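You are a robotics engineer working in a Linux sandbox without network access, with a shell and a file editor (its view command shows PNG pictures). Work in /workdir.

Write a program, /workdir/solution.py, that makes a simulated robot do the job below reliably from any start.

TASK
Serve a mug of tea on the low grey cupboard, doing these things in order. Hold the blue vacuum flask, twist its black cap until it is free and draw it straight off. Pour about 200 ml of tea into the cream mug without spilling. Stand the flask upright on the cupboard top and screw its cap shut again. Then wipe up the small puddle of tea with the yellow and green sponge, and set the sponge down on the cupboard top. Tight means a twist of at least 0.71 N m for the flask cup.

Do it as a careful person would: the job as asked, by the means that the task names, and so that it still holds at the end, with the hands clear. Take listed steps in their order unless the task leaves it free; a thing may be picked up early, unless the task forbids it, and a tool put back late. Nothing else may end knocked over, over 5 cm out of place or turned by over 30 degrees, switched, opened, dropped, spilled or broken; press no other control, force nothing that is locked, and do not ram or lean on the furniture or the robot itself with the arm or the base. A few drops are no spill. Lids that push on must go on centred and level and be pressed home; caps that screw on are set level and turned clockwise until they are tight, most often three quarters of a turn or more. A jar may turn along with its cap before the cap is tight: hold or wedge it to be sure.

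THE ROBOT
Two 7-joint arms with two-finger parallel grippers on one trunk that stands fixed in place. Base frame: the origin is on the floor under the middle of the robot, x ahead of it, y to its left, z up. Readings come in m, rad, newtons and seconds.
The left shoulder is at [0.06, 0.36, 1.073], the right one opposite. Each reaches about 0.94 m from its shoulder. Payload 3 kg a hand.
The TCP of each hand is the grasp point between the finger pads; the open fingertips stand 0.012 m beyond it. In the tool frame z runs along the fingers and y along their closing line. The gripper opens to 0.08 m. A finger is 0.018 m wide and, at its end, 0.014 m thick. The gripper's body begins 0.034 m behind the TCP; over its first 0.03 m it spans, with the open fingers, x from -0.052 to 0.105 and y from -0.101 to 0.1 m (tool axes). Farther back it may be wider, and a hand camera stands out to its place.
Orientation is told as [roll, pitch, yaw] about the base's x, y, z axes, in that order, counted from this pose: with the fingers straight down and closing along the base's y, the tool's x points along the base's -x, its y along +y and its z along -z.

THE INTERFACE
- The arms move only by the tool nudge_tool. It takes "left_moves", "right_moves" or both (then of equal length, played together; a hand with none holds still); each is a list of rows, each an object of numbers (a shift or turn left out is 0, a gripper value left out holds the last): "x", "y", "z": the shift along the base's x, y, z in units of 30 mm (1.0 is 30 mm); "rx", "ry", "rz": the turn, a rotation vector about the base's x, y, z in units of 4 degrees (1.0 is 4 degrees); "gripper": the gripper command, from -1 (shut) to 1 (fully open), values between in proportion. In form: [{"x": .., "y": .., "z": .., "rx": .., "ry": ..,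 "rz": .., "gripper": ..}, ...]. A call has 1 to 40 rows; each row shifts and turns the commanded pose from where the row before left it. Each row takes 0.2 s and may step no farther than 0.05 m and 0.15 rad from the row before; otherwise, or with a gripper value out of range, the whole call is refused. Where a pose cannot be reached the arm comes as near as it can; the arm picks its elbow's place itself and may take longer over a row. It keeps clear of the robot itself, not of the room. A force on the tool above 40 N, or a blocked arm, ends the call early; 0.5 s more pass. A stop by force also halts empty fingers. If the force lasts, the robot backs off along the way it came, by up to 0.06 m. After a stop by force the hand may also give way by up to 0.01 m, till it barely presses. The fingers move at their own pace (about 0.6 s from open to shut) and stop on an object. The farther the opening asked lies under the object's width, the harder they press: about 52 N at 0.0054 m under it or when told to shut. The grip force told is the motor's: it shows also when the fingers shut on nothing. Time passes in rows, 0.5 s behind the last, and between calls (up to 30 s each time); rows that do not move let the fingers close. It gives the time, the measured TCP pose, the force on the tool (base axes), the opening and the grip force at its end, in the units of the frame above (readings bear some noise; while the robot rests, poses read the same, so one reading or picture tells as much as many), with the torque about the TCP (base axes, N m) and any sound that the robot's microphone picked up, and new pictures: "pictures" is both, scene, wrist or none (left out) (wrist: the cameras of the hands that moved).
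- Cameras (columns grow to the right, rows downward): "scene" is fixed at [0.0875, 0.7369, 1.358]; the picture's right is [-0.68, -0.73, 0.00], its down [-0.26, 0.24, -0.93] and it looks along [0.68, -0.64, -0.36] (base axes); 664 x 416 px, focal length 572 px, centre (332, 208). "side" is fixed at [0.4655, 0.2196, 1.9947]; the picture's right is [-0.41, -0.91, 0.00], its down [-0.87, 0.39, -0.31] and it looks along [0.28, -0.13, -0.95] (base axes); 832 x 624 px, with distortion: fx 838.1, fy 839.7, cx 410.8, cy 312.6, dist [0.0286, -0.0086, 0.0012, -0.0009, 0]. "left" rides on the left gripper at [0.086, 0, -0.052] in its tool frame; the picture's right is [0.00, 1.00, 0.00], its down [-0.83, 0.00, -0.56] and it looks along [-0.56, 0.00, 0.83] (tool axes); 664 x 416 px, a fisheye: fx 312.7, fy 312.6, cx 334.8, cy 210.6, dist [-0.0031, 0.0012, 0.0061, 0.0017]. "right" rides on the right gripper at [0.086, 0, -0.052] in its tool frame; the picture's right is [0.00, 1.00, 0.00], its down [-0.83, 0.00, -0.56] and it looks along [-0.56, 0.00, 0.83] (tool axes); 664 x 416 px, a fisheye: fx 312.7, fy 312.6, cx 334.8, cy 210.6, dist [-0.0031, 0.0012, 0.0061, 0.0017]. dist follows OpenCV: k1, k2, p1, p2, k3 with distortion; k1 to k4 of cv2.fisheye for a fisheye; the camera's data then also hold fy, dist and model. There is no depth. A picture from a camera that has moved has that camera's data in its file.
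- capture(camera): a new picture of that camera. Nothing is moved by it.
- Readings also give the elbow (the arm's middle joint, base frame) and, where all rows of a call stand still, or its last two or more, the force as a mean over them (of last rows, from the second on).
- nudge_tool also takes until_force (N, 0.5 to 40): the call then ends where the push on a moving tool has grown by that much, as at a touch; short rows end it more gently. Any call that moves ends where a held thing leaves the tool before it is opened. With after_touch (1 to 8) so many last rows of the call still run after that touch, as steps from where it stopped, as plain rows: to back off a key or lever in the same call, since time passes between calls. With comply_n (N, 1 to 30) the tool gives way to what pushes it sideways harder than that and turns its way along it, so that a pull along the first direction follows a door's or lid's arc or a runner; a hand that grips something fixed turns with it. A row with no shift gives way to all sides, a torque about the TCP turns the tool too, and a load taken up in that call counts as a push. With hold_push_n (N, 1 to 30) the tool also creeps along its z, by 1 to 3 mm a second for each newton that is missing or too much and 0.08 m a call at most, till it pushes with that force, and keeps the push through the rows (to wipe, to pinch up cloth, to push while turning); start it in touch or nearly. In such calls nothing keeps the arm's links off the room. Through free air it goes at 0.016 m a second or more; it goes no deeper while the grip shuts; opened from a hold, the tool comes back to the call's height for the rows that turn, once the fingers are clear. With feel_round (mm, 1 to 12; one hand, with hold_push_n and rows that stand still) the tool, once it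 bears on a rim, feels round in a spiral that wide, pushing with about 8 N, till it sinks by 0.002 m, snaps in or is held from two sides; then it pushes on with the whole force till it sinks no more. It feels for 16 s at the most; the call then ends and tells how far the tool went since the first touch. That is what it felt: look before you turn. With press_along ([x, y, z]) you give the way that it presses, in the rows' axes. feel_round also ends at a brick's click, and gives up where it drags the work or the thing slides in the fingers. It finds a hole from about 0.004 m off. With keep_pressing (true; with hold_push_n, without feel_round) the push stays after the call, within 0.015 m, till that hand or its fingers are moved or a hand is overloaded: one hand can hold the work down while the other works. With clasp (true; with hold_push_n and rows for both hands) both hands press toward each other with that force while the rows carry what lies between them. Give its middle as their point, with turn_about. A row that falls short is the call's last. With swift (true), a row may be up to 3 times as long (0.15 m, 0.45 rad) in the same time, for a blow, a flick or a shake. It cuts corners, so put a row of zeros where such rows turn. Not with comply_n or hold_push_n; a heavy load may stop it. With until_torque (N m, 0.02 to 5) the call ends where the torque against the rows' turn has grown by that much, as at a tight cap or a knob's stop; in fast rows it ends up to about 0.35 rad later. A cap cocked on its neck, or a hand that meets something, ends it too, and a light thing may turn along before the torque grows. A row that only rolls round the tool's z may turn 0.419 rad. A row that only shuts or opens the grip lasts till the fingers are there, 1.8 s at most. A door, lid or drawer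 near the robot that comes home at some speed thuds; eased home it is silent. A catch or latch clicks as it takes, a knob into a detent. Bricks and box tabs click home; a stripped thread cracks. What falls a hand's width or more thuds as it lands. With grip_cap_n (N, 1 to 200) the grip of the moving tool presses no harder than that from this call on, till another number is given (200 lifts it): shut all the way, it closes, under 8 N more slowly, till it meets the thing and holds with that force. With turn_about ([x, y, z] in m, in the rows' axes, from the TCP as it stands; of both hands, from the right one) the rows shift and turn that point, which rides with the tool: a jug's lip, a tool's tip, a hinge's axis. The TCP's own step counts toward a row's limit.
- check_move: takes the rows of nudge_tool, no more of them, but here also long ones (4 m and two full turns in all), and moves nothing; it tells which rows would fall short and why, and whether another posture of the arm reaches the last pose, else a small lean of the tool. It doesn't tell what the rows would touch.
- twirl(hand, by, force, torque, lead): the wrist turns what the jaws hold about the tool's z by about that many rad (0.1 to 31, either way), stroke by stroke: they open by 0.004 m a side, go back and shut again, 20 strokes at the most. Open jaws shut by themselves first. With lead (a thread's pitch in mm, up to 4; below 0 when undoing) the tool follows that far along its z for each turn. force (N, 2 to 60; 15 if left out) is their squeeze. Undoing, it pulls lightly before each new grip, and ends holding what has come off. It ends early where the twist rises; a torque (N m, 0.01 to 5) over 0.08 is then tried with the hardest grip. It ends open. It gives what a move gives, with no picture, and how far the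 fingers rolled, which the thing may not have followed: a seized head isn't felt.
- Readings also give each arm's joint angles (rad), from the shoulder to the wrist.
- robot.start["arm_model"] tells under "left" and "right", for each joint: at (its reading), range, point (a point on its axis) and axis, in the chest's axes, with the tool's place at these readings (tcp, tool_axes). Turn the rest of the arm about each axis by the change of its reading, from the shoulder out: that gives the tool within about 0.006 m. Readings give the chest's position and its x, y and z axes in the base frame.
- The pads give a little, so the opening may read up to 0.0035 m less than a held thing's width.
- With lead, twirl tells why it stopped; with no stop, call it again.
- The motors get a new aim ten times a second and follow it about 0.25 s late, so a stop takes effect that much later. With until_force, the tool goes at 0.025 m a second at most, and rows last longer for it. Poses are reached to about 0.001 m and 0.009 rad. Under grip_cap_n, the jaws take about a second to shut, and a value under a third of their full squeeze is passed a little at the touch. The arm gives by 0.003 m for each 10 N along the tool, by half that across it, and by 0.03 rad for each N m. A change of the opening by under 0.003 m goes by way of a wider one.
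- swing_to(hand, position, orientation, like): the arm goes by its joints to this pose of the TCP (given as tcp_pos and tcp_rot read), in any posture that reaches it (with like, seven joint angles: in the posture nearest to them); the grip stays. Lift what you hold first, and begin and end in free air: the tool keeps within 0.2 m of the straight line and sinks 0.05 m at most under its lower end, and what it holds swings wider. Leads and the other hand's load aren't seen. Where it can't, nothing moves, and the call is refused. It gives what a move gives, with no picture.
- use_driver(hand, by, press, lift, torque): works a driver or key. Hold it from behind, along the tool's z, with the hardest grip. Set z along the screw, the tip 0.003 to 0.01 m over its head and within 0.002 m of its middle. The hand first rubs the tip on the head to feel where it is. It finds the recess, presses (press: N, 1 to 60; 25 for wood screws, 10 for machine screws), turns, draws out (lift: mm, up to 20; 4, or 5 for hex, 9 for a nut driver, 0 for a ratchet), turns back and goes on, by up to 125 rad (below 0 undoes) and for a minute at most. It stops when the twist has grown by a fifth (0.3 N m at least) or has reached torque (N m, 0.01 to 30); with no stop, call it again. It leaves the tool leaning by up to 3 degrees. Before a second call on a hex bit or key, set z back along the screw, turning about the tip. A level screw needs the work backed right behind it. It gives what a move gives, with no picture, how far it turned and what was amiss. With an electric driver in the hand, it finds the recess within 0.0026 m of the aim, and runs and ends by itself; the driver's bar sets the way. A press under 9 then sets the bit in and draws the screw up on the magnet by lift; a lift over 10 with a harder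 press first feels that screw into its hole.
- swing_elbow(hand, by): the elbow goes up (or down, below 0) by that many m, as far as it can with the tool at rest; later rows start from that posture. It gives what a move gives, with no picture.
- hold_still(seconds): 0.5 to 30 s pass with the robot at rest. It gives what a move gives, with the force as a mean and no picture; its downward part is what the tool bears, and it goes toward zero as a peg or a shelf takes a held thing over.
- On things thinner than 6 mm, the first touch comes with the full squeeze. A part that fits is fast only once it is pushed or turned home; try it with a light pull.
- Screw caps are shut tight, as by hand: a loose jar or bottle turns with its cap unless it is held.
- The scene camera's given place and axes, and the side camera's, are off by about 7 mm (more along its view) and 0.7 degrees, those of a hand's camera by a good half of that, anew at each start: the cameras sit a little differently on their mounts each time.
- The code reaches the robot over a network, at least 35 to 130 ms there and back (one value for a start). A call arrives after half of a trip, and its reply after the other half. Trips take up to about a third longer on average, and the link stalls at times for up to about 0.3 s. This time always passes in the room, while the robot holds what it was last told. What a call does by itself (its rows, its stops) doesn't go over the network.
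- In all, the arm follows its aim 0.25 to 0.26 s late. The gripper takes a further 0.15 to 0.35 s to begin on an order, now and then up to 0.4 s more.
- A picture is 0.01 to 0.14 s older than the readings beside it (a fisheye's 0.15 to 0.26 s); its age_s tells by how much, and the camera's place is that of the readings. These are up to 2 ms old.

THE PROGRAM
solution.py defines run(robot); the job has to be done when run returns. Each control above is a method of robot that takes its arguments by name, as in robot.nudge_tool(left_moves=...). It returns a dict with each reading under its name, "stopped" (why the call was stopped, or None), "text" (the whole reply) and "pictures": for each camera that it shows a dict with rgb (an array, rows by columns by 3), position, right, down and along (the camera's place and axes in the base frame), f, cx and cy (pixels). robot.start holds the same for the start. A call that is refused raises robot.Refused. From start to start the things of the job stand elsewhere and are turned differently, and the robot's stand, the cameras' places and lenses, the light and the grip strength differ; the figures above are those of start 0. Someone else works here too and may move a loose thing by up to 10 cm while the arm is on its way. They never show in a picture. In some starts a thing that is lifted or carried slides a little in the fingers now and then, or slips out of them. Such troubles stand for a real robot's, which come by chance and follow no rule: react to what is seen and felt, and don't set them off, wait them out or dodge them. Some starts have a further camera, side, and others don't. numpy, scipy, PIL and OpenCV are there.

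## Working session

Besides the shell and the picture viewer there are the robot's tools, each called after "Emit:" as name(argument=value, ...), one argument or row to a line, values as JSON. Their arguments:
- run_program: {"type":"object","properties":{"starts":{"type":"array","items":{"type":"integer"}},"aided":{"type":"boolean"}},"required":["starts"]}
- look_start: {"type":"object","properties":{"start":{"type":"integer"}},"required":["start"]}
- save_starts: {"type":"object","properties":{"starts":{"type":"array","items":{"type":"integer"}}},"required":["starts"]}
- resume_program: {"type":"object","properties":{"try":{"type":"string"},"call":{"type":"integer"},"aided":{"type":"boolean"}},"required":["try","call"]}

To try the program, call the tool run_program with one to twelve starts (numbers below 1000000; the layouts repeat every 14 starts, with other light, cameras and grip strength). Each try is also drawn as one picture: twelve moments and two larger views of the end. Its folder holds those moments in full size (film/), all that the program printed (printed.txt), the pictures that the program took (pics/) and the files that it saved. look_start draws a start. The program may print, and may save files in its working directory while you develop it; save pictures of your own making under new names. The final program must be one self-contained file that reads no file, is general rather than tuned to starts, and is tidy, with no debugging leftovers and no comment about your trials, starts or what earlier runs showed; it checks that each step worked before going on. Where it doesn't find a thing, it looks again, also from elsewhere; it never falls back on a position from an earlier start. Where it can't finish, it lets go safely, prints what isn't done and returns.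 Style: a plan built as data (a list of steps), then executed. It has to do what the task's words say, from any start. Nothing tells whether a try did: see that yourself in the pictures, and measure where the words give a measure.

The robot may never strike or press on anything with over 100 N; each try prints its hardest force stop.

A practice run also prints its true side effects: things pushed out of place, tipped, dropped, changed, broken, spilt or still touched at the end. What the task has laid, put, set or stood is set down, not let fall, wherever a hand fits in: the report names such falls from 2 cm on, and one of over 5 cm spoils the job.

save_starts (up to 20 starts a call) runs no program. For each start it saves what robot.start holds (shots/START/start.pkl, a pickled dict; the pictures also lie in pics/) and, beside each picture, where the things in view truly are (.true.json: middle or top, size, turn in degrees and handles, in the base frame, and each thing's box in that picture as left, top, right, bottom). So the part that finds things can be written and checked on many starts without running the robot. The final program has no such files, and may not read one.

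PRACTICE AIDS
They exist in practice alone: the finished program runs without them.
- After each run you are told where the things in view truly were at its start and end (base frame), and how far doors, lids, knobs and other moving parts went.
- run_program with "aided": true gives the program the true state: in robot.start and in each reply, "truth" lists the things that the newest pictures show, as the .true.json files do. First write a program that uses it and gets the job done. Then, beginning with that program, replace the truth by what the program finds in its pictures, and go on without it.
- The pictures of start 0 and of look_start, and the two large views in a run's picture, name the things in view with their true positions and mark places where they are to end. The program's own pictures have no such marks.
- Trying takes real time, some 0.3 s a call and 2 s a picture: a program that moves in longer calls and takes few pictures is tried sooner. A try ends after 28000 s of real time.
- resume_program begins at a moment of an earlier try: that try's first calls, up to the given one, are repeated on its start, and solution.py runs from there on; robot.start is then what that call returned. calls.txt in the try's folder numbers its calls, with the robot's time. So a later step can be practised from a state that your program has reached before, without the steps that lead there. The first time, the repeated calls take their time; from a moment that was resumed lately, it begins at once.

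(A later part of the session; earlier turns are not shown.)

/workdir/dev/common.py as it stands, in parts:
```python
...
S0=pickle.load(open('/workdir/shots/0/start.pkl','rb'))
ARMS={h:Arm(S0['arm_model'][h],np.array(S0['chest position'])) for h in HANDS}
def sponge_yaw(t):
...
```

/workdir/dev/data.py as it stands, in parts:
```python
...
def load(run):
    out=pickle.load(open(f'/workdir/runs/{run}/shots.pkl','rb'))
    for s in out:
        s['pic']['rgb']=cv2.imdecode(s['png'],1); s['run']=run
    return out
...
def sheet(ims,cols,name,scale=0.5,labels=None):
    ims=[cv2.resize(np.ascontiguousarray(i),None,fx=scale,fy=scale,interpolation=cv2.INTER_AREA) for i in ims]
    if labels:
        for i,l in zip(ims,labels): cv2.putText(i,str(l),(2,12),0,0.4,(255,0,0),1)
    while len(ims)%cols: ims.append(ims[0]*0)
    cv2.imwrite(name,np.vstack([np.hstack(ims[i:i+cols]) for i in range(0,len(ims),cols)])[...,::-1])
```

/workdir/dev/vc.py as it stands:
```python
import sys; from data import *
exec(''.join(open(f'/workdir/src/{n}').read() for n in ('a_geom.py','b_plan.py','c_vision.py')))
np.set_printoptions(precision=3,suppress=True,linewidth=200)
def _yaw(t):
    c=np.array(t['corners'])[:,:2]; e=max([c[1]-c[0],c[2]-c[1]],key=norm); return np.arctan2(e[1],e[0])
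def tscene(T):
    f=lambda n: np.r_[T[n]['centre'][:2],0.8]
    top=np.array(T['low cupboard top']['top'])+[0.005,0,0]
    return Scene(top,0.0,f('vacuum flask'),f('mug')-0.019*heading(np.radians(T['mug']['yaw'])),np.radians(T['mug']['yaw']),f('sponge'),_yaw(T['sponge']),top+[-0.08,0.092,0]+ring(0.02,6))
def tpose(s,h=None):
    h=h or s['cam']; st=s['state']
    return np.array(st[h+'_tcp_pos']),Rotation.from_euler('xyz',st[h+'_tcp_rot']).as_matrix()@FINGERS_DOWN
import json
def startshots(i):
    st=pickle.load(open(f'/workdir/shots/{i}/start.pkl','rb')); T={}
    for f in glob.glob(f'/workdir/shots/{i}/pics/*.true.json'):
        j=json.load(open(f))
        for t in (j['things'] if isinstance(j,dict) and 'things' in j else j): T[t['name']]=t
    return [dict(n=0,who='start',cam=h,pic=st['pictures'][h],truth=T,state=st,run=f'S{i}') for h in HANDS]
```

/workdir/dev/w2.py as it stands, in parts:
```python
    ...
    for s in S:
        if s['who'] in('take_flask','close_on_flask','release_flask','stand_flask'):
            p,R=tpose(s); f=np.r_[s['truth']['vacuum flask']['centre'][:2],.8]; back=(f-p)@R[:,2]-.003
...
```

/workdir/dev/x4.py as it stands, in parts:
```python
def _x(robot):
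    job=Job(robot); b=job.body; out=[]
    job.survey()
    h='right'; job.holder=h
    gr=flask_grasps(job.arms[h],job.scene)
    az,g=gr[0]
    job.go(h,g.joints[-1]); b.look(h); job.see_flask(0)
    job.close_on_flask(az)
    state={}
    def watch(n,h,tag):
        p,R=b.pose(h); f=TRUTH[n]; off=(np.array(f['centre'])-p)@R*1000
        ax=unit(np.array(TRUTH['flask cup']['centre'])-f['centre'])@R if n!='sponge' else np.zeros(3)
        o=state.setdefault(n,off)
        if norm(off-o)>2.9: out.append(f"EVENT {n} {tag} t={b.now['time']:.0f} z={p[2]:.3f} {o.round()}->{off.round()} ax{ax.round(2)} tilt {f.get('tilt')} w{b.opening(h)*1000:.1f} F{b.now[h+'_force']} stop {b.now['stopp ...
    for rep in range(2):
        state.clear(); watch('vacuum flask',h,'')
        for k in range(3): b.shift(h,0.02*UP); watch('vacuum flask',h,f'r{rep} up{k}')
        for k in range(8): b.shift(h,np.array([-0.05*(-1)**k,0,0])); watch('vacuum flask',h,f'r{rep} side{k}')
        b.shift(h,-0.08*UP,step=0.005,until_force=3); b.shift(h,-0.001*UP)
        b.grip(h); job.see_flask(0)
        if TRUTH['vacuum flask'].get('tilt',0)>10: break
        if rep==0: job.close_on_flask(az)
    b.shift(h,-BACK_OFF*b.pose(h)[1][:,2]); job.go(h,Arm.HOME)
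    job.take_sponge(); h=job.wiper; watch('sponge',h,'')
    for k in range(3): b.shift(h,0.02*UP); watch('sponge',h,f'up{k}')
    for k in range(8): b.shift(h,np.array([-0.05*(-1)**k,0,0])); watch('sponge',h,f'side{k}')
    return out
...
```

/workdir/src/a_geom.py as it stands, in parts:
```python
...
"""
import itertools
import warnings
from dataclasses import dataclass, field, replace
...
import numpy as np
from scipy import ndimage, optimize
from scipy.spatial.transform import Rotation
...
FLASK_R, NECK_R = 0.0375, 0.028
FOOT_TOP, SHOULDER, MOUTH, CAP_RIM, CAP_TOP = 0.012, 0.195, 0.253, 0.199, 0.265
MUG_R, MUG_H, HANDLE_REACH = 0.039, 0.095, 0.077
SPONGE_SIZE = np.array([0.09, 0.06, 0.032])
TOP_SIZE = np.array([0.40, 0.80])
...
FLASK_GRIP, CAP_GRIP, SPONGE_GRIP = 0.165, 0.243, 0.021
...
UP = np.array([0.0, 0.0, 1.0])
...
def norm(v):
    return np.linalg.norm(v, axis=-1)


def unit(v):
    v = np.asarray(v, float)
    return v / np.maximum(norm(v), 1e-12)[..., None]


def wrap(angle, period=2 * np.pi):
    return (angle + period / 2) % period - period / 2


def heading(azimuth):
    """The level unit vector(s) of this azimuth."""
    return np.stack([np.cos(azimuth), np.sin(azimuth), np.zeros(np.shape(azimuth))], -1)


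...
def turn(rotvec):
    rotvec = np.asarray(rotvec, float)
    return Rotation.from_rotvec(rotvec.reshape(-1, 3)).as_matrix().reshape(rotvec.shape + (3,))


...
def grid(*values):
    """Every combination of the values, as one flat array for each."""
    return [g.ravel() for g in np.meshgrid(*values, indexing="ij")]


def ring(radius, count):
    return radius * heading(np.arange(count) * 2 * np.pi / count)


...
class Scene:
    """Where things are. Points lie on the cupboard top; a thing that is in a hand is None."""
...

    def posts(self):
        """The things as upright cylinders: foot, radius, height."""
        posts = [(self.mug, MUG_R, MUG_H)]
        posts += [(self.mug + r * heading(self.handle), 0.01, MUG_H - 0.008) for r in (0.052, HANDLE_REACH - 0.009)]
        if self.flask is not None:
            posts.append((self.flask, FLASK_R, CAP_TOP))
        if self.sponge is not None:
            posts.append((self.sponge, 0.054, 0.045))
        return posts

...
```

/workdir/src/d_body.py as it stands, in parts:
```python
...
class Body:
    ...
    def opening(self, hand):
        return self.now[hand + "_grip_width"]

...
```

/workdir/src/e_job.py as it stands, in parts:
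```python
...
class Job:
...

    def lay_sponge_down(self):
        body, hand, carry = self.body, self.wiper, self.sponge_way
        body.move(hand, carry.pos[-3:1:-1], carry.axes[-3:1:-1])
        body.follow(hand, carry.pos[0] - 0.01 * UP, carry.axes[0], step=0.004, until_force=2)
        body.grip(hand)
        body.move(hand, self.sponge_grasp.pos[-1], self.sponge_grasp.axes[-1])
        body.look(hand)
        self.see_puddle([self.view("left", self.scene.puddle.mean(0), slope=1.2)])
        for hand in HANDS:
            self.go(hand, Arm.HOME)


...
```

View /workdir/z.png

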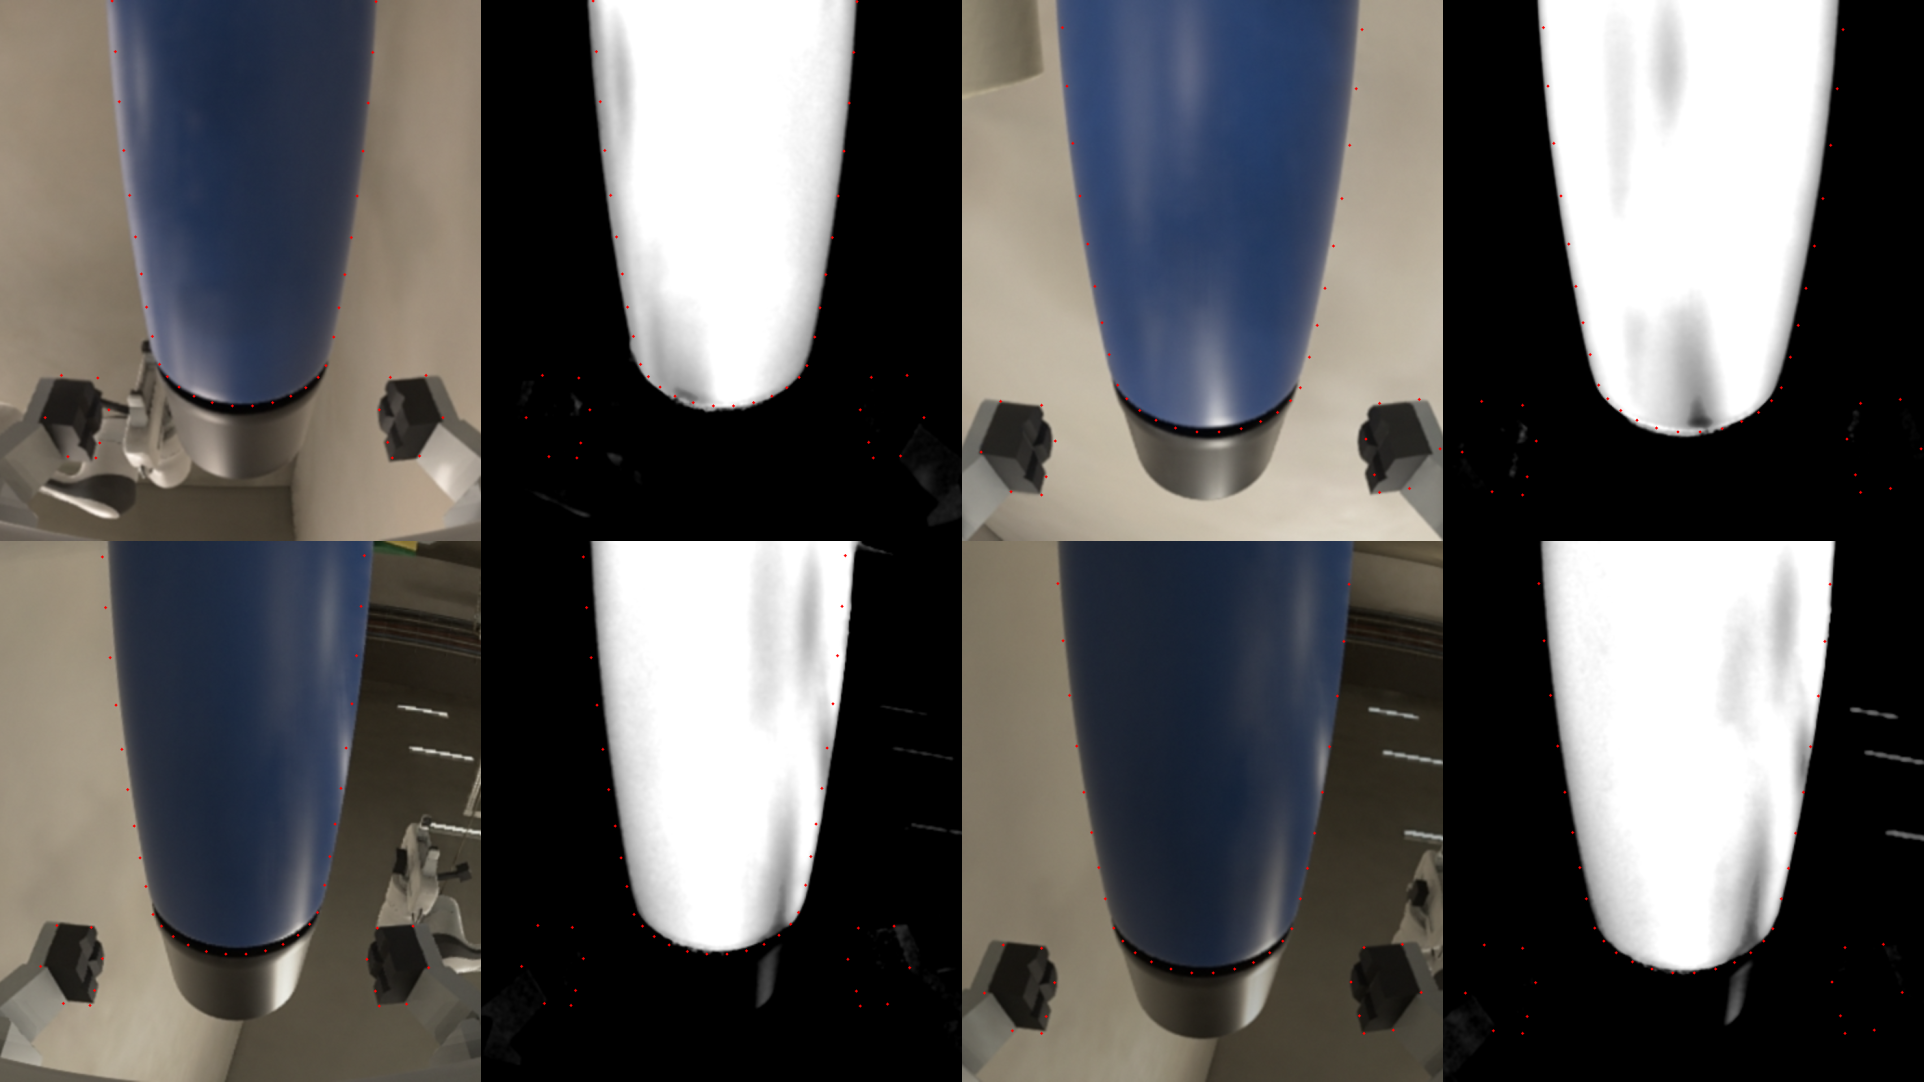

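```bash
cd /workdir; cp src/c_vision.py dev/c_vision_old.py; cat > src/c_vision.py <<'E'


# ---------------------------------------------------------------- seeing
# A thing is found by laying the outline of its known shape over a map of its colour.
# Each finder tells where the thing matches best, and how well (1 is a crisp match).

PAD_OUTLINE = np.array([(1.1, 42.4, 15.5), (1.1, 54.1, 15.3), (1.1, 54.1, -0.5), (-16.9, 52.7, -1.8),
                        (-16.9, 43.8, -1.3), (-16.9, 43.7, 4.3), (-7.9, 40.0, 10.7)]) / 1000
SPONGE_GREEN = 0.007  # the thickness of its green layer
GOOD_MATCH = 0.45


def ramp(values, low, high):
    return np.clip((values - low) / (high - low), 0, 1)


@dataclass
class Lens:
    """What is learnt about a camera: how far off its given place it sits, and how it shows the grey top."""
    shift: np.ndarray = field(default_factory=lambda: np.zeros(3))
    grey: np.ndarray = None


class View:
    """A picture of a hand's fisheye camera."""

    def __init__(self, picture, lens):
        self.lens = lens
        self.axes = np.stack([picture[name] for name in ("right", "down", "along")], 1)
        self.given_place = np.array(picture["position"])
        self.focal = np.array([picture["f"], picture["fy"]])
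        self.centre = np.array([picture["cx"], picture["cy"]])
        self.bend = np.r_[np.array(picture["dist"])[::-1], 1.0]
        self.logs = np.log(cv2.GaussianBlur(picture["rgb"].astype(np.float32), (0, 0), 0.8) + 8)
        if lens.grey is None:
            lens.grey = np.median(self.logs, (0, 1))

    @property
    def eye(self):
        return self.given_place + self.axes @ self.lens.shift

    def colour(self, name):
        """A map, from 0 to 1, of how well each pixel matches the colour."""
        red, green, blue = np.moveaxis(self.logs - self.lens.grey, -1, 0)
        warm = red - blue
        maps = {
            "blue": lambda: ramp(-warm, 0.1, 0.6),
            "bluish": lambda: 0.6 * ramp(-warm, 0.03, 0.2) + 0.4 * ramp(-warm, 0.2, 0.6),
            "green": lambda: ramp(green - np.maximum(red, blue), 0.06, 0.28),
            "dark": lambda: ramp(-green, -0.1, 0.55),
            "light": lambda: ramp(green, -1.5, 1.5),
            "grey": lambda: 1 - ramp(warm, 0.015, 0.09),
            "cream": lambda: ramp(warm, 0.03, 0.16) * ramp(-warm, -0.5, -0.36) * ramp(green, -0.6, -0.35),
            "tea": lambda: ramp(warm, 0.1, 0.22) * ramp(-green, -0.1, 0.05) * ramp(green, -1.0, -0.8),
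        }
        return maps[name]()

    def pixels(self, points):
        local = (points - self.eye) @ self.axes
        off_axis = np.hypot(local[..., 0], local[..., 1]) + 1e-9
        angle = np.arctan2(off_axis, local[..., 2])
        bent = angle * np.polyval(self.bend, np.minimum(angle, 1.3) ** 2)
        return self.centre + self.focal * local[..., :2] * (bent / off_axis)[..., None]

    def holds(self, pixels):
        size = np.array(self.logs.shape[1::-1])
        return ((pixels > 2) & (pixels < size - 3)).all(-1) & (norm((pixels - self.centre) / self.focal) < 1.02)

    @staticmethod
    def sample(image, pixels):
        flat = pixels.reshape(-1, 2)
        return ndimage.map_coordinates(image, flat.T[::-1], order=1, mode="nearest").reshape(pixels.shape[:-1])

    def at(self, image, points):
        """The image's values at these points; 0 where they are out of view."""
        pixels = self.pixels(points)
        return self.sample(image, pixels) * self.holds(pixels)

    def contrast(self, image, points, outward):
        """For each outline of a batch, by how much the image is higher inside it than outside."""
        points, outward = (a.reshape(len(a), -1, 3) for a in np.broadcast_arrays(points, outward))
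        pixels = self.pixels(points)
        step = unit(self.pixels(points + 1e-4 * outward) - pixels)
        rise = sum(weight * (self.sample(image, pixels - reach * step) - self.sample(image, pixels + reach * step))
                   for reach, weight in ((1, 0.7), (3, 0.3), (8, 0.15)))
        seen = self.holds(pixels)
        return (rise * seen).mean(1) / np.maximum(seen.mean(1), 0.6)

    def hidden(self, points, posts, margin):
        """Which points lie behind or in front of one of the upright cylinders."""
        hidden = np.zeros(points.shape[:-1], bool)
        for foot, radius, height in posts:
            for z in foot[2] + np.linspace(0, height, 2 + int(height / 0.012)):
                share = (z - self.eye[2]) / (points[..., 2:] - self.eye[2])
                hidden |= norm((self.eye + share * (points - self.eye) - foot)[..., :2]) < radius + margin
        return hidden


def best_of(score, trials, count=1):
    """The trials (rows of parameters) that score best; score takes a batch of them."""
    scores = np.concatenate([score(part) for part in np.array_split(trials, len(trials) // 2000 + 1)])
    return trials[np.argsort(-scores)[:count]]


def climb(score, trials, spread, rounds=9):
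    """Refine the best of the trials by a shrinking random search: the parameters and their score."""
    random = np.random.default_rng(0)
    best, spread = best_of(score, trials)[0], np.array(spread, float)
    for _ in range(rounds):
        near = best + spread * np.r_[np.zeros((1, len(best))), random.normal(size=(119, len(best)))]
        elite = best_of(score, near, 12)
        best, spread = elite[:4].mean(0), np.maximum(1.2 * elite.std(0), 0.45 * spread)
    return best, score(best[None])[0]


def around(centres, *offsets):
    """Each of the centres, with every combination of the offsets added."""
    steps = np.stack(grid(*offsets), 1)
    return (np.reshape(centres, (-1, 1, len(offsets))) + steps).reshape(-1, len(offsets))


def span(reach, step):
    return np.arange(-round(reach / step), round(reach / step) + 1) * step


def lifted(trials, height):
    return np.c_[trials[:, :2], np.full(len(trials), height)]


def polygon_outline(eye, corners, count):
    """Points along the edges of convex polygons, with the way out of them as the eye sees it."""
    edge = np.roll(corners, -1, -2) - corners
    outward = unit(np.cross(edge, corners - eye))
    outward *= np.sign((outward * (corners - corners.mean(-2, keepdims=True))).sum(-1, keepdims=True))
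    points = corners[..., None, :] + np.linspace(0.12, 0.88, count)[:, None] * edge[..., None, :]
    return points, outward[..., None, :]


def cylinder_outline(eye, foot, axis, radius, low, high, open_top=False):
    """The sides and the near edges of the ends (the far one of an open top) of a batch of cylinders."""
    foot, axis = (a[:, None] for a in np.broadcast_arrays(foot, axis))
    radial = eye - foot - ((eye - foot) * axis).sum(-1, keepdims=True) * axis
    toward, across = unit(radial), unit(np.cross(axis, radial))
    tangent = np.arccos(np.minimum(radius / norm(radial), 0.99))
    arc, rise = np.linspace(-0.85, 0.85, 12), np.linspace(0.05, 0.95, 12)
    top = np.pi + (np.pi - tangent) * arc if open_top else tangent * arc
    angle = np.hstack([np.repeat(tangent, 12, 1), np.repeat(-tangent, 12, 1), tangent * arc, top])[..., None]
    height = low + (high - low) * np.r_[rise, rise, np.zeros(12), np.ones(12)][:, None]
    end = np.repeat([0, 0, -1, 1], 12)[:, None]
    normal = np.cos(angle) * toward + np.sin(angle) * across
    return foot + height * axis + radius * normal, np.where(end == 0, normal, end * axis)


def rectangle(middle, yaw, size):
    """The corners of a batch of level rectangles."""
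    corners = np.array([(1, 1, 0), (-1, 1, 0), (-1, -1, 0), (1, -1, 0)]) * np.r_[size[:2], 0] / 2
    return middle[:, None] + corners @ turn(np.multiply.outer(-yaw, UP))


def calibrate(view, pos, axes):
    """Learn the camera's true place from the pads of its open hand; tells whether they were found."""
    pads, dark = pos + np.stack([PAD_OUTLINE, PAD_OUTLINE * [1, -1, 1]]) @ axes.T, view.colour("dark")

    def score(shifts):
        return view.contrast(dark, *polygon_outline(view.eye, pads - (shifts @ view.axes.T)[:, None, None], 5))

    trials = around(np.zeros(3), span(0.012, 0.0015), span(0.015, 0.0015), span(0.021, 0.003))
    shift, match = climb(score, trials, [0.001, 0.001, 0.002])
    if match > 0.6:
        view.lens.shift = view.lens.shift + shift
    return match > 0.6


def learn_grey(view, points):
    pixels = view.pixels(points)
    columns, rows = pixels[view.holds(pixels)].astype(int).T
    if len(rows) > 20:
        view.lens.grey = np.median(view.logs[rows, columns], 0)


def flask_score(views, colour):
    """Scores rows of the flask's place (as if upright through its grip) and of its lean in x and y."""
    maps = [(view, view.colour(colour)) for view in views]

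    def score(trials):
        axis = unit(lifted(trials[:, 3:], 1.0))
        feet = trials[:, :3] + FLASK_GRIP * (UP - axis)
        return np.mean([view.contrast(blue, *cylinder_outline(view.eye, feet, axis, FLASK_R, FOOT_TOP, SHOULDER))
                        for view, blue in maps], 0) - 30 * norm(trials[:, 3:]) ** 2
    return score


def discover_flask(views):
    """The flask's foot, searched all over the space in front of the robot."""
    maps = [(view, cv2.blur(view.colour("blue"), (15, 15))) for view in views]
    heights = np.array([-0.035, 0.03, 0.08, 0.13, 0.18, 0.235])

    def filled(trials):
        facing = [trials[:, :3] + FLASK_R * unit((view.eye - trials[:, :3]) * [1, 1, 0]) for view in views]
        return sum(view.at(blue, wall[:, None] + np.outer(heights, UP)) @ [-1, 1, 1, 1, 1, -1]
                   for (view, blue), wall in zip(maps, facing))

    likely = best_of(filled, around([0.8, 0, 0.75, 0, 0], span(0.36, 0.018), span(0.63, 0.018), span(0.3, 0.02), 0, 0), 30)
    trials = around(likely, *[span(0.012, 0.006)] * 3, 0, 0)
    found, match = climb(flask_score(views, "blue"), trials, [0.004, 0.004, 0.005, 0, 0])
    return found[:3], match


def find_flask(views, scene, free_height=False):
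    """The flask's foot, near where it last stood."""
    close = norm(views[0].eye - scene.flask) < 0.22
    score = flask_score(views, "bluish" if close else "blue")
    trials = around([*scene.flask, 0, 0], span(0.012, 0.003), span(0.012, 0.003), 0, 0, 0)
    spread = [0.002, 0.002, 0, 0.008 * close, 0.008 * close]
    found, match = climb(score, trials, spread)
    if match < GOOD_MATCH:
        found, match = climb(score, around(found, span(0.12, 0.003), span(0.12, 0.003), 0, 0, 0), spread)
    if free_height:
        found, match = climb(score, around(found, 0, 0, span(0.04, 0.001), 0, 0), [0.001, 0.001, 0.002, 0.004, 0.004])
    return found[:3], match


def find_top(views, flask):
    """The middle and the yaw of the top on which the flask stands, from its back and side edges."""
    maps = [(view, view.colour("grey")) for view in views]

    def score(trials):
        corners = rectangle(lifted(trials, flask[2]), trials[:, 2], TOP_SIZE)
        return np.mean([view.contrast(grey, *(a[:, (0, 2, 3)] for a in polygon_outline(view.eye, corners, 12)))
                        for view, grey in maps], 0)

    trials = around([*flask[:2], 0], span(0.2, 0.016), span(0.4, 0.016), span(0.3, 0.075))
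    (x, y, yaw), match = climb(score, trials, [0.01, 0.01, 0.04])
    return np.array([x, y, flask[2]]), yaw, match


def find_mug(views, scene):
    """The foot of the mug."""
    maps = [(view, view.colour("cream"), view.colour("light")) for view in views]
    rim = ring(MUG_R - 0.002, 24)

    def score(trials):
        feet, total = lifted(trials, scene.top[2]), 0
        for view, cream, light in maps:
            total += view.contrast(cream, *cylinder_outline(view.eye, feet, UP, MUG_R, 0, MUG_H, True))
            on, inside = (view.at(light, feet[:, None] + MUG_H * UP + share * rim) for share in (1, 0.84))
            total += 0.7 * np.clip(10 * (on - inside), -1, 1).mean(1)
        return total / len(maps)

    found, match = climb(score, scene.spots(0.005).reshape(-1, 3)[:, :2], [0.003, 0.003], 6)
    return np.r_[found, scene.top[2]], match


def find_handle(views, foot):
    """The azimuth of the mug's handle."""
    azimuths, arc = np.radians(np.arange(0, 360, 5.0)), np.linspace(-0.9, 1.3, 9)

    def loop(offset):
        return (foot + heading(azimuths + offset)[:, None] * (MUG_R + 0.033 * np.cos(arc))[:, None]
                + np.outer(0.052 + 0.028 * np.sin(arc), UP))

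    seen = 0
    for view in views:
        image = view.colour("cream") + 3 * view.colour("light")
        for side in (-0.25, 0.25):
            clear = ~view.hidden(np.stack([loop(0), loop(side)]), [(foot, MUG_R, MUG_H)], 0.002).any(0)
            seen += (clear * (np.clip(view.at(image, loop(0)) - view.at(image, loop(side)), -1, 1) - 0.15)).sum(1)
    return azimuths[np.argmax(ndimage.gaussian_filter1d(seen, 1, mode="wrap"))]


def find_sponge(views, scene):
    """The middle and the yaw of the sponge."""
    maps = [(view, view.colour("green")) for view in views]
    height = scene.top[2] + SPONGE_SIZE[2]

    def filled(trials):
        points = lifted(trials, height)[:, None] + np.vstack([ring(0.012, 5), ring(0.03, 9)])
        return sum(view.at(green, points).mean(1) for view, green in maps)

    def score(trials):
        corners, total = rectangle(lifted(trials, height), trials[:, 2], SPONGE_SIZE), 0
        for view, green in maps:
            points, outward = polygon_outline(view.eye, corners, 8)
            total += view.contrast(green, points - SPONGE_GREEN * (outward[..., 2:] < 0) * UP, outward)
        return total / len(maps)

    likely = best_of(filled, scene.spots(0.008).reshape(-1, 3) * [1, 1, 0])
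    trials = around(likely, span(0.02, 0.004), span(0.02, 0.004), np.radians(np.arange(0, 180, 10)))
    (x, y, yaw), match = climb(score, trials, [0.003, 0.003, 0.08])
    return np.array([x, y, scene.top[2]]), yaw, match


def find_puddle(views, scene):
    """Points all over the largest patch of tea on the top."""
    spots = scene.spots(0.003, 0.008)
    wet = np.any([(view.at(view.colour("tea"), spots) > 0.5) & ~view.hidden(spots, scene.posts(), 0.008)
                  for view in views], 0)
    labels, _ = ndimage.label(ndimage.binary_opening(wet, np.ones((2, 2))))
    return spots[labels == 1 + np.argmax(np.bincount(labels[labels > 0] - 1, minlength=1))]
E
python3 - <<'E'
p='/workdir/src/a_geom.py'; s=open(p).read()
s=s.replace('''    def posts(self):''','''    def spots(self, step, margin=0.0):
        """A grid of points over the top."""
        x, y = np.meshgrid(*(np.arange(margin - half, half - margin, step) for half in TOP_SIZE / 2), indexing="ij")
        return self.top + np.stack([x, y, 0 * x], -1) @ turn(-self.top_yaw * UP)

    def posts(self):''')
s=s.replace("import itertools\n","").replace("from scipy import ndimage, optimize","from scipy import ndimage")
open(p,'w').write(s)
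E
cd dev; cat > v7.py <<'E'
from vc import *
import time
mm=lambda a:str((np.asarray(a)*1000).round().astype(int))
def survey(shots,verbose=True):
    t0=time.time(); T=tscene(shots[0]['truth'])
    V=[View(s['pic'],Lens()) for s in shots]
    m=[calibrate(v,*tpose(s)) for v,s in zip(V,shots)]
    f,qf=discover_flask(V)
    for v in V: learn_grey(v,f+np.vstack([ring(r,24) for r in(.06,.09,.12)]))
    top,yaw,qt=find_top(V,f); sc=Scene(top,yaw,f)
    for v in V: learn_grey(v,sc.spots(.02,.02))
    sc.mug,qm=find_mug(V,sc); sc.handle=find_handle(V,sc.mug); sc.sponge,sc.sponge_yaw,qs=find_sponge(V,sc); sc.puddle=find_puddle(V,sc)
    if verbose: print(shots[0]['run'][-7:],int(all(m)),'fl',mm(sc.flask-T.flask),f'{qf:.2f} top',mm((top-T.top)[:2]),f'{np.degrees(yaw):.1f} {qt:.2f} mug',mm((sc.mug-T.mug)[:2]),f'{np.degrees(wrap(sc.handle-T.handle)):.0f} {qm:.2f} sp',mm((sc.sponge-T.sponge)[:2]),f'{np.degrees(wrap(sc.sponge_yaw-T.sponge_yaw,np.pi)):.0f} {qs:.2f} pud',len(sc.puddle),mm((sc.puddle.mean(0)-T.puddle.mean(0))[:2]) if len(sc.puddle) else '',f'{time.time()-t0:.1f}s')
    return sc,{s['cam']:v.lens for s,v in zip(shots,V)}
if __name__=='__main__':
    for r in RUNS: survey(load(r)[:2])
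    for i in range(20): survey(startshots(i))
E
python3 v7.py
```

```text
start11 1 fl [-4 -3  2] 0.66 top [-15  -2] -0.3 0.39 mug [-7 -4] 5 0.51 sp [ 0 -4] 1 0.80 pud 582 [-3 -4] 3.9s
_start0 1 fl [-2  0  3] 0.69 top [-13   0] -0.6 0.48 mug [-4  2] -5 0.98 sp [-1 -1] 0 0.95 pud 569 [-2 -2] 4.1s
_start1 1 fl [-7 -3  2] 0.56 top [-23  -5] -1.2 0.31 mug [-10   1] -1 0.66 sp [-9 -3] -1 0.86 pud 582 [-7 -3] 4.6s
start13 1 fl [-4  2  4] 0.67 top [-16  -2] -0.4 0.42 mug [-9  4] 2 0.63 sp [-5  1] 0 1.00 pud 552 [-4  0] 4.4s
_start3 1 fl [ 0 -3 -3] 0.64 top [-12  -4] 0.2 0.45 mug [-1 -4] 1 0.62 sp [-3  0] -0 0.55 pud 610 [-2 -3] 4.0s
_start5 1 fl [-8 -2 12] 0.67 top [-22 -14] -0.4 0.30 mug [-9  2] -3 0.98 sp [-14  -6] 1 0.78 pud 566 [-6 -5] 4.4s
_start6 1 fl [-3 -2  2] 0.54 top [-19  -2] 0.2 0.41 mug [-7 -3] 7 0.69 sp [-4 -2] 0 0.77 pud 597 [-7 -6] 4.0s
_start8 1 fl [ 1 -1  1] 0.69 top [-9 -4] -0.1 0.42 mug [-1 -1] -2 0.82 sp [ 0 -1] 0 0.84 pud 609 [-3 -4] 4.5s
_start9 1 fl [-6 -1 -1] 0.66 top [-16  -1] -0.2 0.54 mug [-7  0] -1 0.87 sp [-5 -3] -1 0.77 pud 581 [-7 -4] 4.4s
S0 1 fl [-1 -1  4] 0.66 top [-14   1] -0.2 0.45 mug [-4  1] -5 0.92 sp [-2 -3] -0 1.00 pud 572 [-2 -2] 4.1s
S1 1 fl [-4 -2  3] 0.67 top [-21  -9] -0.1 0.30 mug [-7  0] 4 0.77 sp [-8 -4] 0 0.91 pud 579 [-4 -3] 4.1s
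S2 1 fl [-3 -1  0] 0.64 top [-14   0] -0.6 0.42 mug [-3 -2] 60 0.51 sp [ 0 -1] -0 0.82 pud 590 [ 0 -1] 3.7s
S3 1 fl [ 1 -3 -1] 0.69 top [-12  -1] 0.1 0.44 mug [ 1 -4] 1 0.58 sp [-3  2] 0 0.54 pud 619 [-1 -3] 3.9s
S4 1 fl [-3  0  6] 0.72 top [-15   4] 0.3 0.38 mug [-7  1] -102 0.63 sp [-3 -4] -0 0.97 pud 562 [-4 -3] 4.1s
S5 1 fl [-5 -1  8] 0.75 top [-15   7] 0.0 0.34 mug [-8  3] -3 0.90 sp [-9 -3] 0 0.85 pud 571 [-4 -2] 4.2s
S6 1 fl [-2 -1  4] 0.65 top [-19  -1] 0.3 0.49 mug [-6 -3] 2 0.68 sp [-4 -3] 0 0.74 pud 582 [-5 -5] 4.6s
S7 1 fl [ 0 -1  6] 0.67 top [-15  -5] 0.4 0.20 mug [-5  1] 1 0.67 sp [-4 -5] 0 0.80 pud 527 [-4 -2] 4.5s
S8 1 fl [ 2 -1  0] 0.68 top [-7 -2] 0.4 0.45 mug [-1 -2] -2 0.81 sp [ 3 -2] -1 0.80 pud 634 [-2 -5] 4.2s
S9 1 fl [ -3  -1 -10] 0.55 top [-8 -1] -0.1 0.44 mug [-1  1] -1 0.65 sp [ 7 -2] -0 0.77 pud 654 [ 1 -1] 4.5s
S10 1 fl [-2 -1  4] 0.72 top [-16  -5] -0.5 0.32 mug [-4 -1] 2 0.47 sp [-5 -2] 0 0.92 pud 539 [-4  0] 4.2s
S11 1 fl [-2 -3  3] 0.71 top [-12  -2] -0.3 0.46 mug [-5 -5] 0 0.47 sp [ 1 -5] 0 0.82 pud 597 [-1 -4] 4.3s
S12 1 fl [-3 -2  6] 0.67 top [-12   4] -0.1 0.36 mug [-5 -1] -2 0.59 sp [-3 -3] -1 0.96 pud 541 [-5 -2] 4.3s
S13 1 fl [-2  0  2] 0.68 top [-13   0] -0.6 0.41 mug [-5  1] 2 0.61 sp [-2  1] 0 0.99 pud 565 [-2  0] 4.3s
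S14 1 fl [2 0 4] 0.60 top [-6  0] -0.0 0.43 mug [-1  0] 0 0.88 sp [ 2 -2] 0 0.83 pud 582 [ 0 -4] 4.1s
S15 1 fl [-1 -2  2] 0.66 top [-13  -1] -0.9 0.39 mug [-2 -1] 4 0.51 sp [-1 -1] -0 0.90 pud 601 [ 0 -2] 3.8s
S16 1 fl [-2  2  3] 0.69 top [-13   3] -0.4 0.38 mug [-5  2] 55 0.58 sp [-3  1] -0 0.99 pud 550 [-4  1] 3.8s
S17 1 fl [-2 -1  4] 0.74 top [-17   3] 1.1 0.33 mug [-7 -2] 1 0.38 sp [-5  0] -0 0.53 pud 585 [-4 -5] 3.9s
S18 1 fl [-2 -1  7] 0.70 top [-9  2] -0.2 0.38 mug [-4  0] -2 0.77 sp [-3 -4] -1 0.87 pud 583 [-1 -2] 3.8s
S19 1 fl [-3 -1  3] 0.64 top [-12  -1] 0.2 0.43 mug [-7  1] 2 0.97 sp [-3 -3] 0 0.94 pud 559 [-3 -3] 3.5s
```

```bash
cd /workdir/dev; cat > w5.py <<'E'
from v7 import *
ims=[]
for i in (2,4,16,17,10,11):
    S=startshots(i); sc,L=survey(S); T=tscene(S[0]['truth']); print(T.mug,np.degrees(T.handle))
    for s in S:
        v=View(s['pic'],L[s['cam']]); c=v.pixels(T.mug+.05*UP).astype(int); k=4
        for im in (s['pic']['rgb'],(np.dstack([v.colour('cream')]*3)*255).astype(np.uint8)):
            im=cv2.resize(im,None,fx=k,fy=k)
            arc=np.linspace(-0.9,1.3,9)
            for a,col in((sc.handle,(255,0,0)),(T.handle,(0,200,0))):
              for u in v.pixels(sc.mug+heading(a)*(MUG_R+.033*np.cos(arc))[:,None]+np.outer(.052+.028*np.sin(arc),UP)): cv2.circle(im,tuple(np.round(u*k+(k-1)/2).astype(int)),1,col,-1)
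            im=np.pad(im,((200,200),(200,200),(0,0)))
            ims.append(im[(c[1]+50-40)*k:(c[1]+50+40)*k,(c[0]+50-48)*k:(c[0]+50+48)*k])
sheet(ims,4,'/workdir/z.png',.8)
E
python3 w5.py
```

```text
S2 1 fl [-3 -1  0] 0.64 top [-14   0] -0.6 0.42 mug [-3 -2] 60 0.51 sp [ 0 -1] -0 0.82 pud 590 [ 0 -1] 3.9s
[ 0.916 -0.173  0.8  ] -80.0
S4 1 fl [-3  0  6] 0.72 top [-15   4] 0.3 0.38 mug [-7  1] -102 0.63 sp [-3 -4] -0 0.97 pud 562 [-4 -3] 2.8s
[ 0.944 -0.143  0.8  ] 67.0
S16 1 fl [-2  2  3] 0.69 top [-13   3] -0.4 0.38 mug [-5  2] 55 0.58 sp [-3  1] -0 0.99 pud 550 [-4  1] 2.5s
[ 0.916 -0.173  0.8  ] -80.0
S17 1 fl [-2 -1  4] 0.74 top [-17   3] 1.1 0.33 mug [-7 -2] 1 0.38 sp [-5  0] -0 0.53 pud 585 [-4 -5] 2.8s
[ 0.952 -0.082  0.8  ] -76.0
S10 1 fl [-2 -1  4] 0.72 top [-16  -5] -0.5 0.32 mug [-4 -1] 2 0.47 sp [-5 -2] 0 0.92 pud 539 [-4  0] 2.9s
[ 0.829 -0.217  0.8  ] -137.0
S11 1 fl [-2 -3  3] 0.71 top [-12  -2] -0.3 0.46 mug [-5 -5] 0 0.47 sp [ 1 -5] 0 0.82 pud 597 [-1 -4] 3.2s
[ 0.828 -0.236  0.8  ] -65.0
```

View /workdir/z.png

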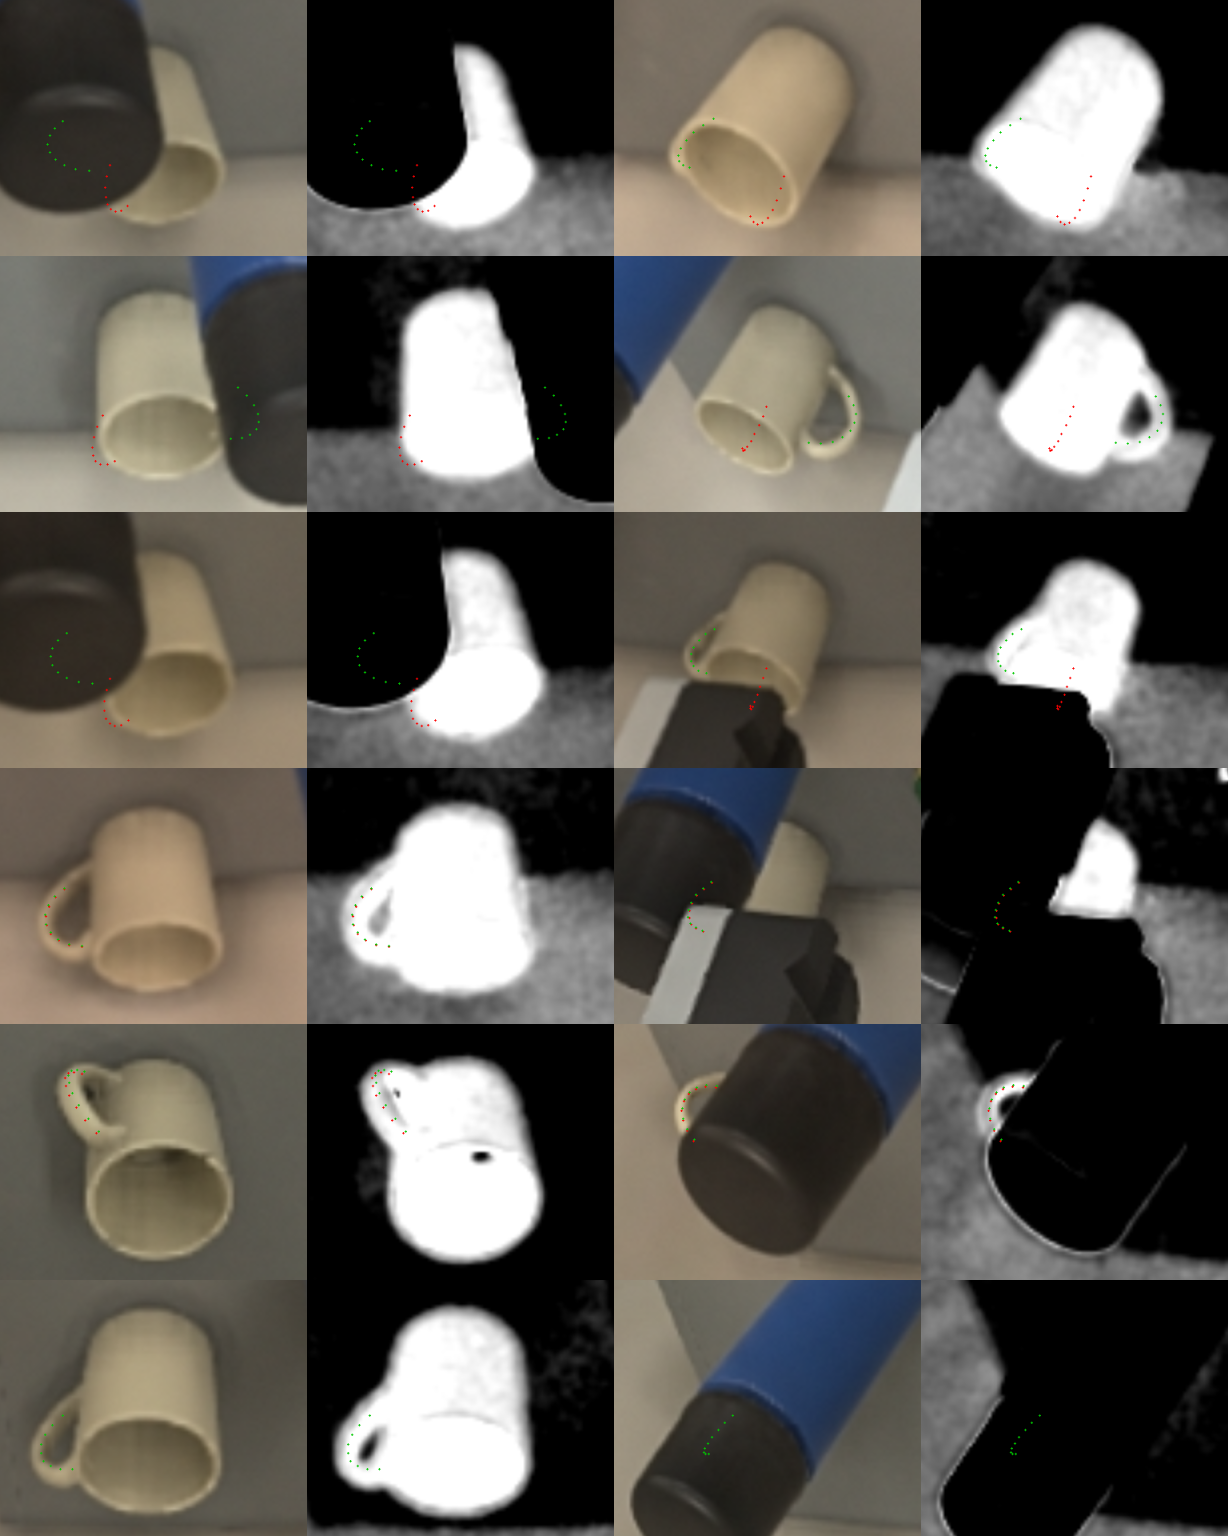

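```bash
cd /workdir/dev; python3 - <<'E'
p='/workdir/src/c_vision.py'; s=open(p).read()
old=s[s.index('def find_handle'):s.index('def find_sponge')]
s=s.replace(old,'''def find_handle(views, scene):
    """The azimuth of the mug's handle: where a light loop shows, or else where the views are blocked."""
    azimuths, arc = np.radians(np.arange(0, 360, 4.0)), np.linspace(-0.9, 1.1, 9)
    reach, height = MUG_R + 0.033 * np.cos(arc), 0.052 + 0.028 * np.sin(arc)
    loops = scene.mug + heading(azimuths + [[-0.22], [0], [0.22]])[:, :, None] * reach[:, None] + np.outer(height, UP)
    blockers = [(scene.mug, MUG_R, MUG_H)] + [(scene.flask, FLASK_R, CAP_TOP)] * (scene.flask is not None)
    seen = 0
    for view in views:
        before, on, after = view.at(view.colour("cream") + 3 * view.colour("light"), loops)
        blocked = view.hidden(loops, blockers, 0.002)
        ridge = on - np.maximum(before * ~blocked[0], after * ~blocked[2])
        seen += ((np.clip(ridge, 0, 0.8) - 0.1) * ~blocked[1] * ~(blocked[0] & blocked[2])).sum(1)
    return azimuths[np.argmax(ndimage.gaussian_filter1d(seen, 1, mode="wrap"))]


''')
open(p,'w').write(s)
E
sed -i 's/find_handle(V,sc.mug)/find_handle(V,sc)/' v7.py
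python3 v7.py | awk '{for(i=1;i<=NF;i++) if($i=="sp") printf "%s:%s ",$1,$(i-2)} END{print ""}'
cat > w6.py <<'E'
from v7 import *
for r in RUNS:
    S=load(r); sc0,L=survey(S[:2],False); out={}
    for s in S[2:]:
        p,R=tpose(s); T=tscene(s['truth']); v=View(s['pic'],L[s['cam']]); w=s['who']
        if w in('take_flask','close_on_flask','release_flask','stand_flask'):
            back=(T.flask-p)@R[:,2]-.003
            if back<.024: continue
            first=w=='take_flask'
            e,q=find_flask([v],replace(T,flask=sc0.flask if first else T.flask+[.003,.002,0]),first)
            out.setdefault('fl',[]).append(f"{back*1000:.0f}:{np.round((e-T.flask)@R*1000,1)} {q:.2f}")
        if w=='pour.view' or (w=='pour' and s['state'][s['cam']+'_grip_width']>0 and norm(p[:2]-np.array(s['truth']['flask cup']['centre'][:2]))<.03):
            e,q=find_mug([v],T); h=find_handle([v],replace(T,mug=e,flask=None))
            out.setdefault('mug',[]).append(f"{norm(v.eye-T.mug):.2f}:{mm((e-T.mug)[:2])} {np.degrees(wrap(h-T.handle)):.0f} {q:.2f}")
        if w in('take_sponge','lay_sponge_down','take_sponge.view','lay_sponge_down.view'):
            e,y,q=find_sponge([v],T)
            out.setdefault('sp',[]).append(f"{mm((e-T.sponge)[:2])} {np.degrees(wrap(y-T.sponge_yaw,np.pi)):.0f} {q:.2f} pud{len(find_puddle([v],T))}")
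    for k,o in out.items(): print(r[-7:],k,*o,sep=' | ')
E
python3 w6.py
```

```text
start11:5 _start0:-2 _start1:5 start13:4 _start3:4 _start5:-1 _start6:3 _start8:1 _start9:-2 S0:-6 S1:-131 S2:-8 S3:36 S4:-63 S5:-1 S6:147 S7:-156 S8:-3 S9:-2 S10:1 S11:1 S12:-1 S13:0 S14:-2 S15:5 S16:0 S17:36 S18:-3 S19:-1 
start11 | fl | 65:[0.1 1.8 1.5] 0.62 | 61:[-0.   0.7  0.1] 0.61 | 29:[ 0.   0.2 -0.3] 0.50 | 65:[ 0.   0.6 -0.3] 0.57
start11 | mug | 0.42:[ 2 -1] 33 1.02 | 0.54:[ 3 -1] -51 1.04 | 0.54:[ 3 -2] -51 0.95 | 0.54:[ 2 -2] 33 1.01 | 0.54:[ 3 -3] 29 0.87
start11 | sp | [3 1] -1 0.91 pud578 | [-2  1] -0 0.59 pud556 | [ 0 -2] -1 0.57 pud0 | [ -87 -678] 55 0.00 pud0
_start0 | fl | 65:[-2.6  0.5 -0.4] 0.62 | 60:[-0.   0.4 -1.5] 0.59 | 29:[-0.  -0.1 -1.4] 0.57
_start1 | fl | 64:[ 0.1 -0.6  1.7] 0.63 | 60:[-0.  -0.8  1.9] 0.60 | 29:[ 0.  -0.8  0.2] 0.52
_start1 | mug | 0.55:[-10   7] -151 0.81
start13 | fl | 65:[-2.9 -1.4  1.7] 0.64 | 60:[-0.  -1.2  0.6] 0.56 | 31:[-0.  -0.9  0.5] 0.51 | 65:[-0.  -1.   0.6] 0.60
start13 | mug | 0.43:[-3  1] 4 0.88 | 0.54:[-2  2] 60 0.91 | 0.54:[ 79 109] -48 0.34 | 0.54:[-41 -67] 140 0.48 | 0.54:[-137   -2] 36 0.42
start13 | sp | [-2  1] 0 0.90 pud591 | [-2  1] 0 0.64 pud102 | [-2  1] -1 0.63 pud0 | [-3  0] -1 0.95 pud0
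_start3 | fl | 65:[ 1.8 -0.1 -0. ] 0.59 | 60:[0.  0.2 0.5] 0.57 | 30:[0.  0.6 0.3] 0.48 | 64:[0.  0.7 0.9] 0.57
_start3 | mug | 0.42:[-6  2] 0 0.65 | 0.54:[-6  1] 0 0.65 | 0.54:[  19 -142] 84 0.45 | 0.54:[-211 -211] -44 0.36 | 0.54:[-43  -3] 32 0.39
_start3 | sp | [-3  3] 0 1.06 pud572 | [-4 -1] 0 0.81 pud65 | [-4 -1] -0 0.80 pud0 | [-3  1] 1 1.03 pud0
_start5 | fl | 64:[-6.1  1.7  4.9] 0.46 | 61:[0.  1.3 1.1] 0.59 | 31:[-0.   1.5  1.5] 0.47
_start6 | fl | 65:[-0.6 -0.9 -0.6] 0.55 | 60:[-0.  -1.6 -2.4] 0.51 | 30:[-0.  -1.1 -2.6] 0.44 | 65:[ 0.  -2.  -1.1] 0.53
_start6 | mug | 0.35:[ 0 -1] -1 1.07 | 0.57:[-1 -4] -1 1.10 | 0.57:[ 0 -4] -1 1.00 | 0.57:[ 0 -4] -1 1.04 | 0.57:[ 0 -4] -1 0.74
_start6 | sp | [-3  0] 0 0.79 pud572 | [-4 -1] 0 0.58 pud564 | [-4  0] 0 0.65 pud0 | [-1 -2] 0 0.85 pud0
_start8 | fl | 64:[1.3 0.1 1. ] 0.62 | 60:[-0.   0.5  0.3] 0.59 | 31:[-0.   0.7 -0.9] 0.54
_start9 | fl | 65:[ 0.7 -1.1 -1.1] 0.66 | 61:[ 0.  -0.9 -0.6] 0.62 | 30:[-0.   0.1 -1.4] 0.58 | 30:[ 0.  -0.2 -1.6] 0.28 | 70:[ 0.  -0.9 -1. ] 0.51
_start9 | mug | 0.34:[1 0] -2 1.25 | 0.44:[ 2 -2] -2 1.22 | 0.44:[ 1 -3] -2 1.04 | 0.44:[ 0 -2] -2 1.16 | 0.44:[ 1 -2] -34 1.01
_start9 | sp | [-1 -1] -0 0.95 pud555 | [-3 -1] -0 0.65 pud112 | [-3  0] -0 0.81 pud0 | [-4 -2] -0 1.01 pud0
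```

```bash
cd /workdir; for r in 009_start5 009_start6 009_start13 008_start11 009_start1; do echo $r $(grep -o "vacuum @\[[^]]*\]" runs/$r/printed.txt | head -4); done; cd dev; cat > w7.py <<'E'
from v7 import *
ims=[];lab=[]
for r in ['008_start11','009_start1','009_start13','009_start3']:
    S=load(r); sc0,L=survey(S[:2],False)
    for s in [s for s in S if s['who']=='pour.view' or (s['who']=='pour' and norm(tpose(s)[0][:2]-np.array(s['truth']['flask cup']['centre'][:2]))<.03)]:
        ims.append(s['pic']['rgb']); lab.append(r[-7:])
sheet(ims,4,'/workdir/z.png',.66,lab)
E
python3 w7.py
```

```text
009_start5 vacuum @[39 0 3] vacuum @[39 0 3] vacuum @[38 0 3] vacuum @[38 0 4]
009_start6 vacuum @[39 0 3] vacuum @[39 0 3] vacuum @[38 0 3] vacuum @[39 0 3]
009_start13 vacuum @[38 0 3] vacuum @[38 0 3] vacuum @[39 0 3] vacuum @[38 0 4]
008_start11 vacuum @[37 0 4] vacuum @[37 0 4] vacuum @[37 -1 4] vacuum @[37 -1 4]
009_start1 vacuum @[39 0 4] vacuum @[39 0 4] vacuum @[38 0 3] vacuum @[38 0 4]
```

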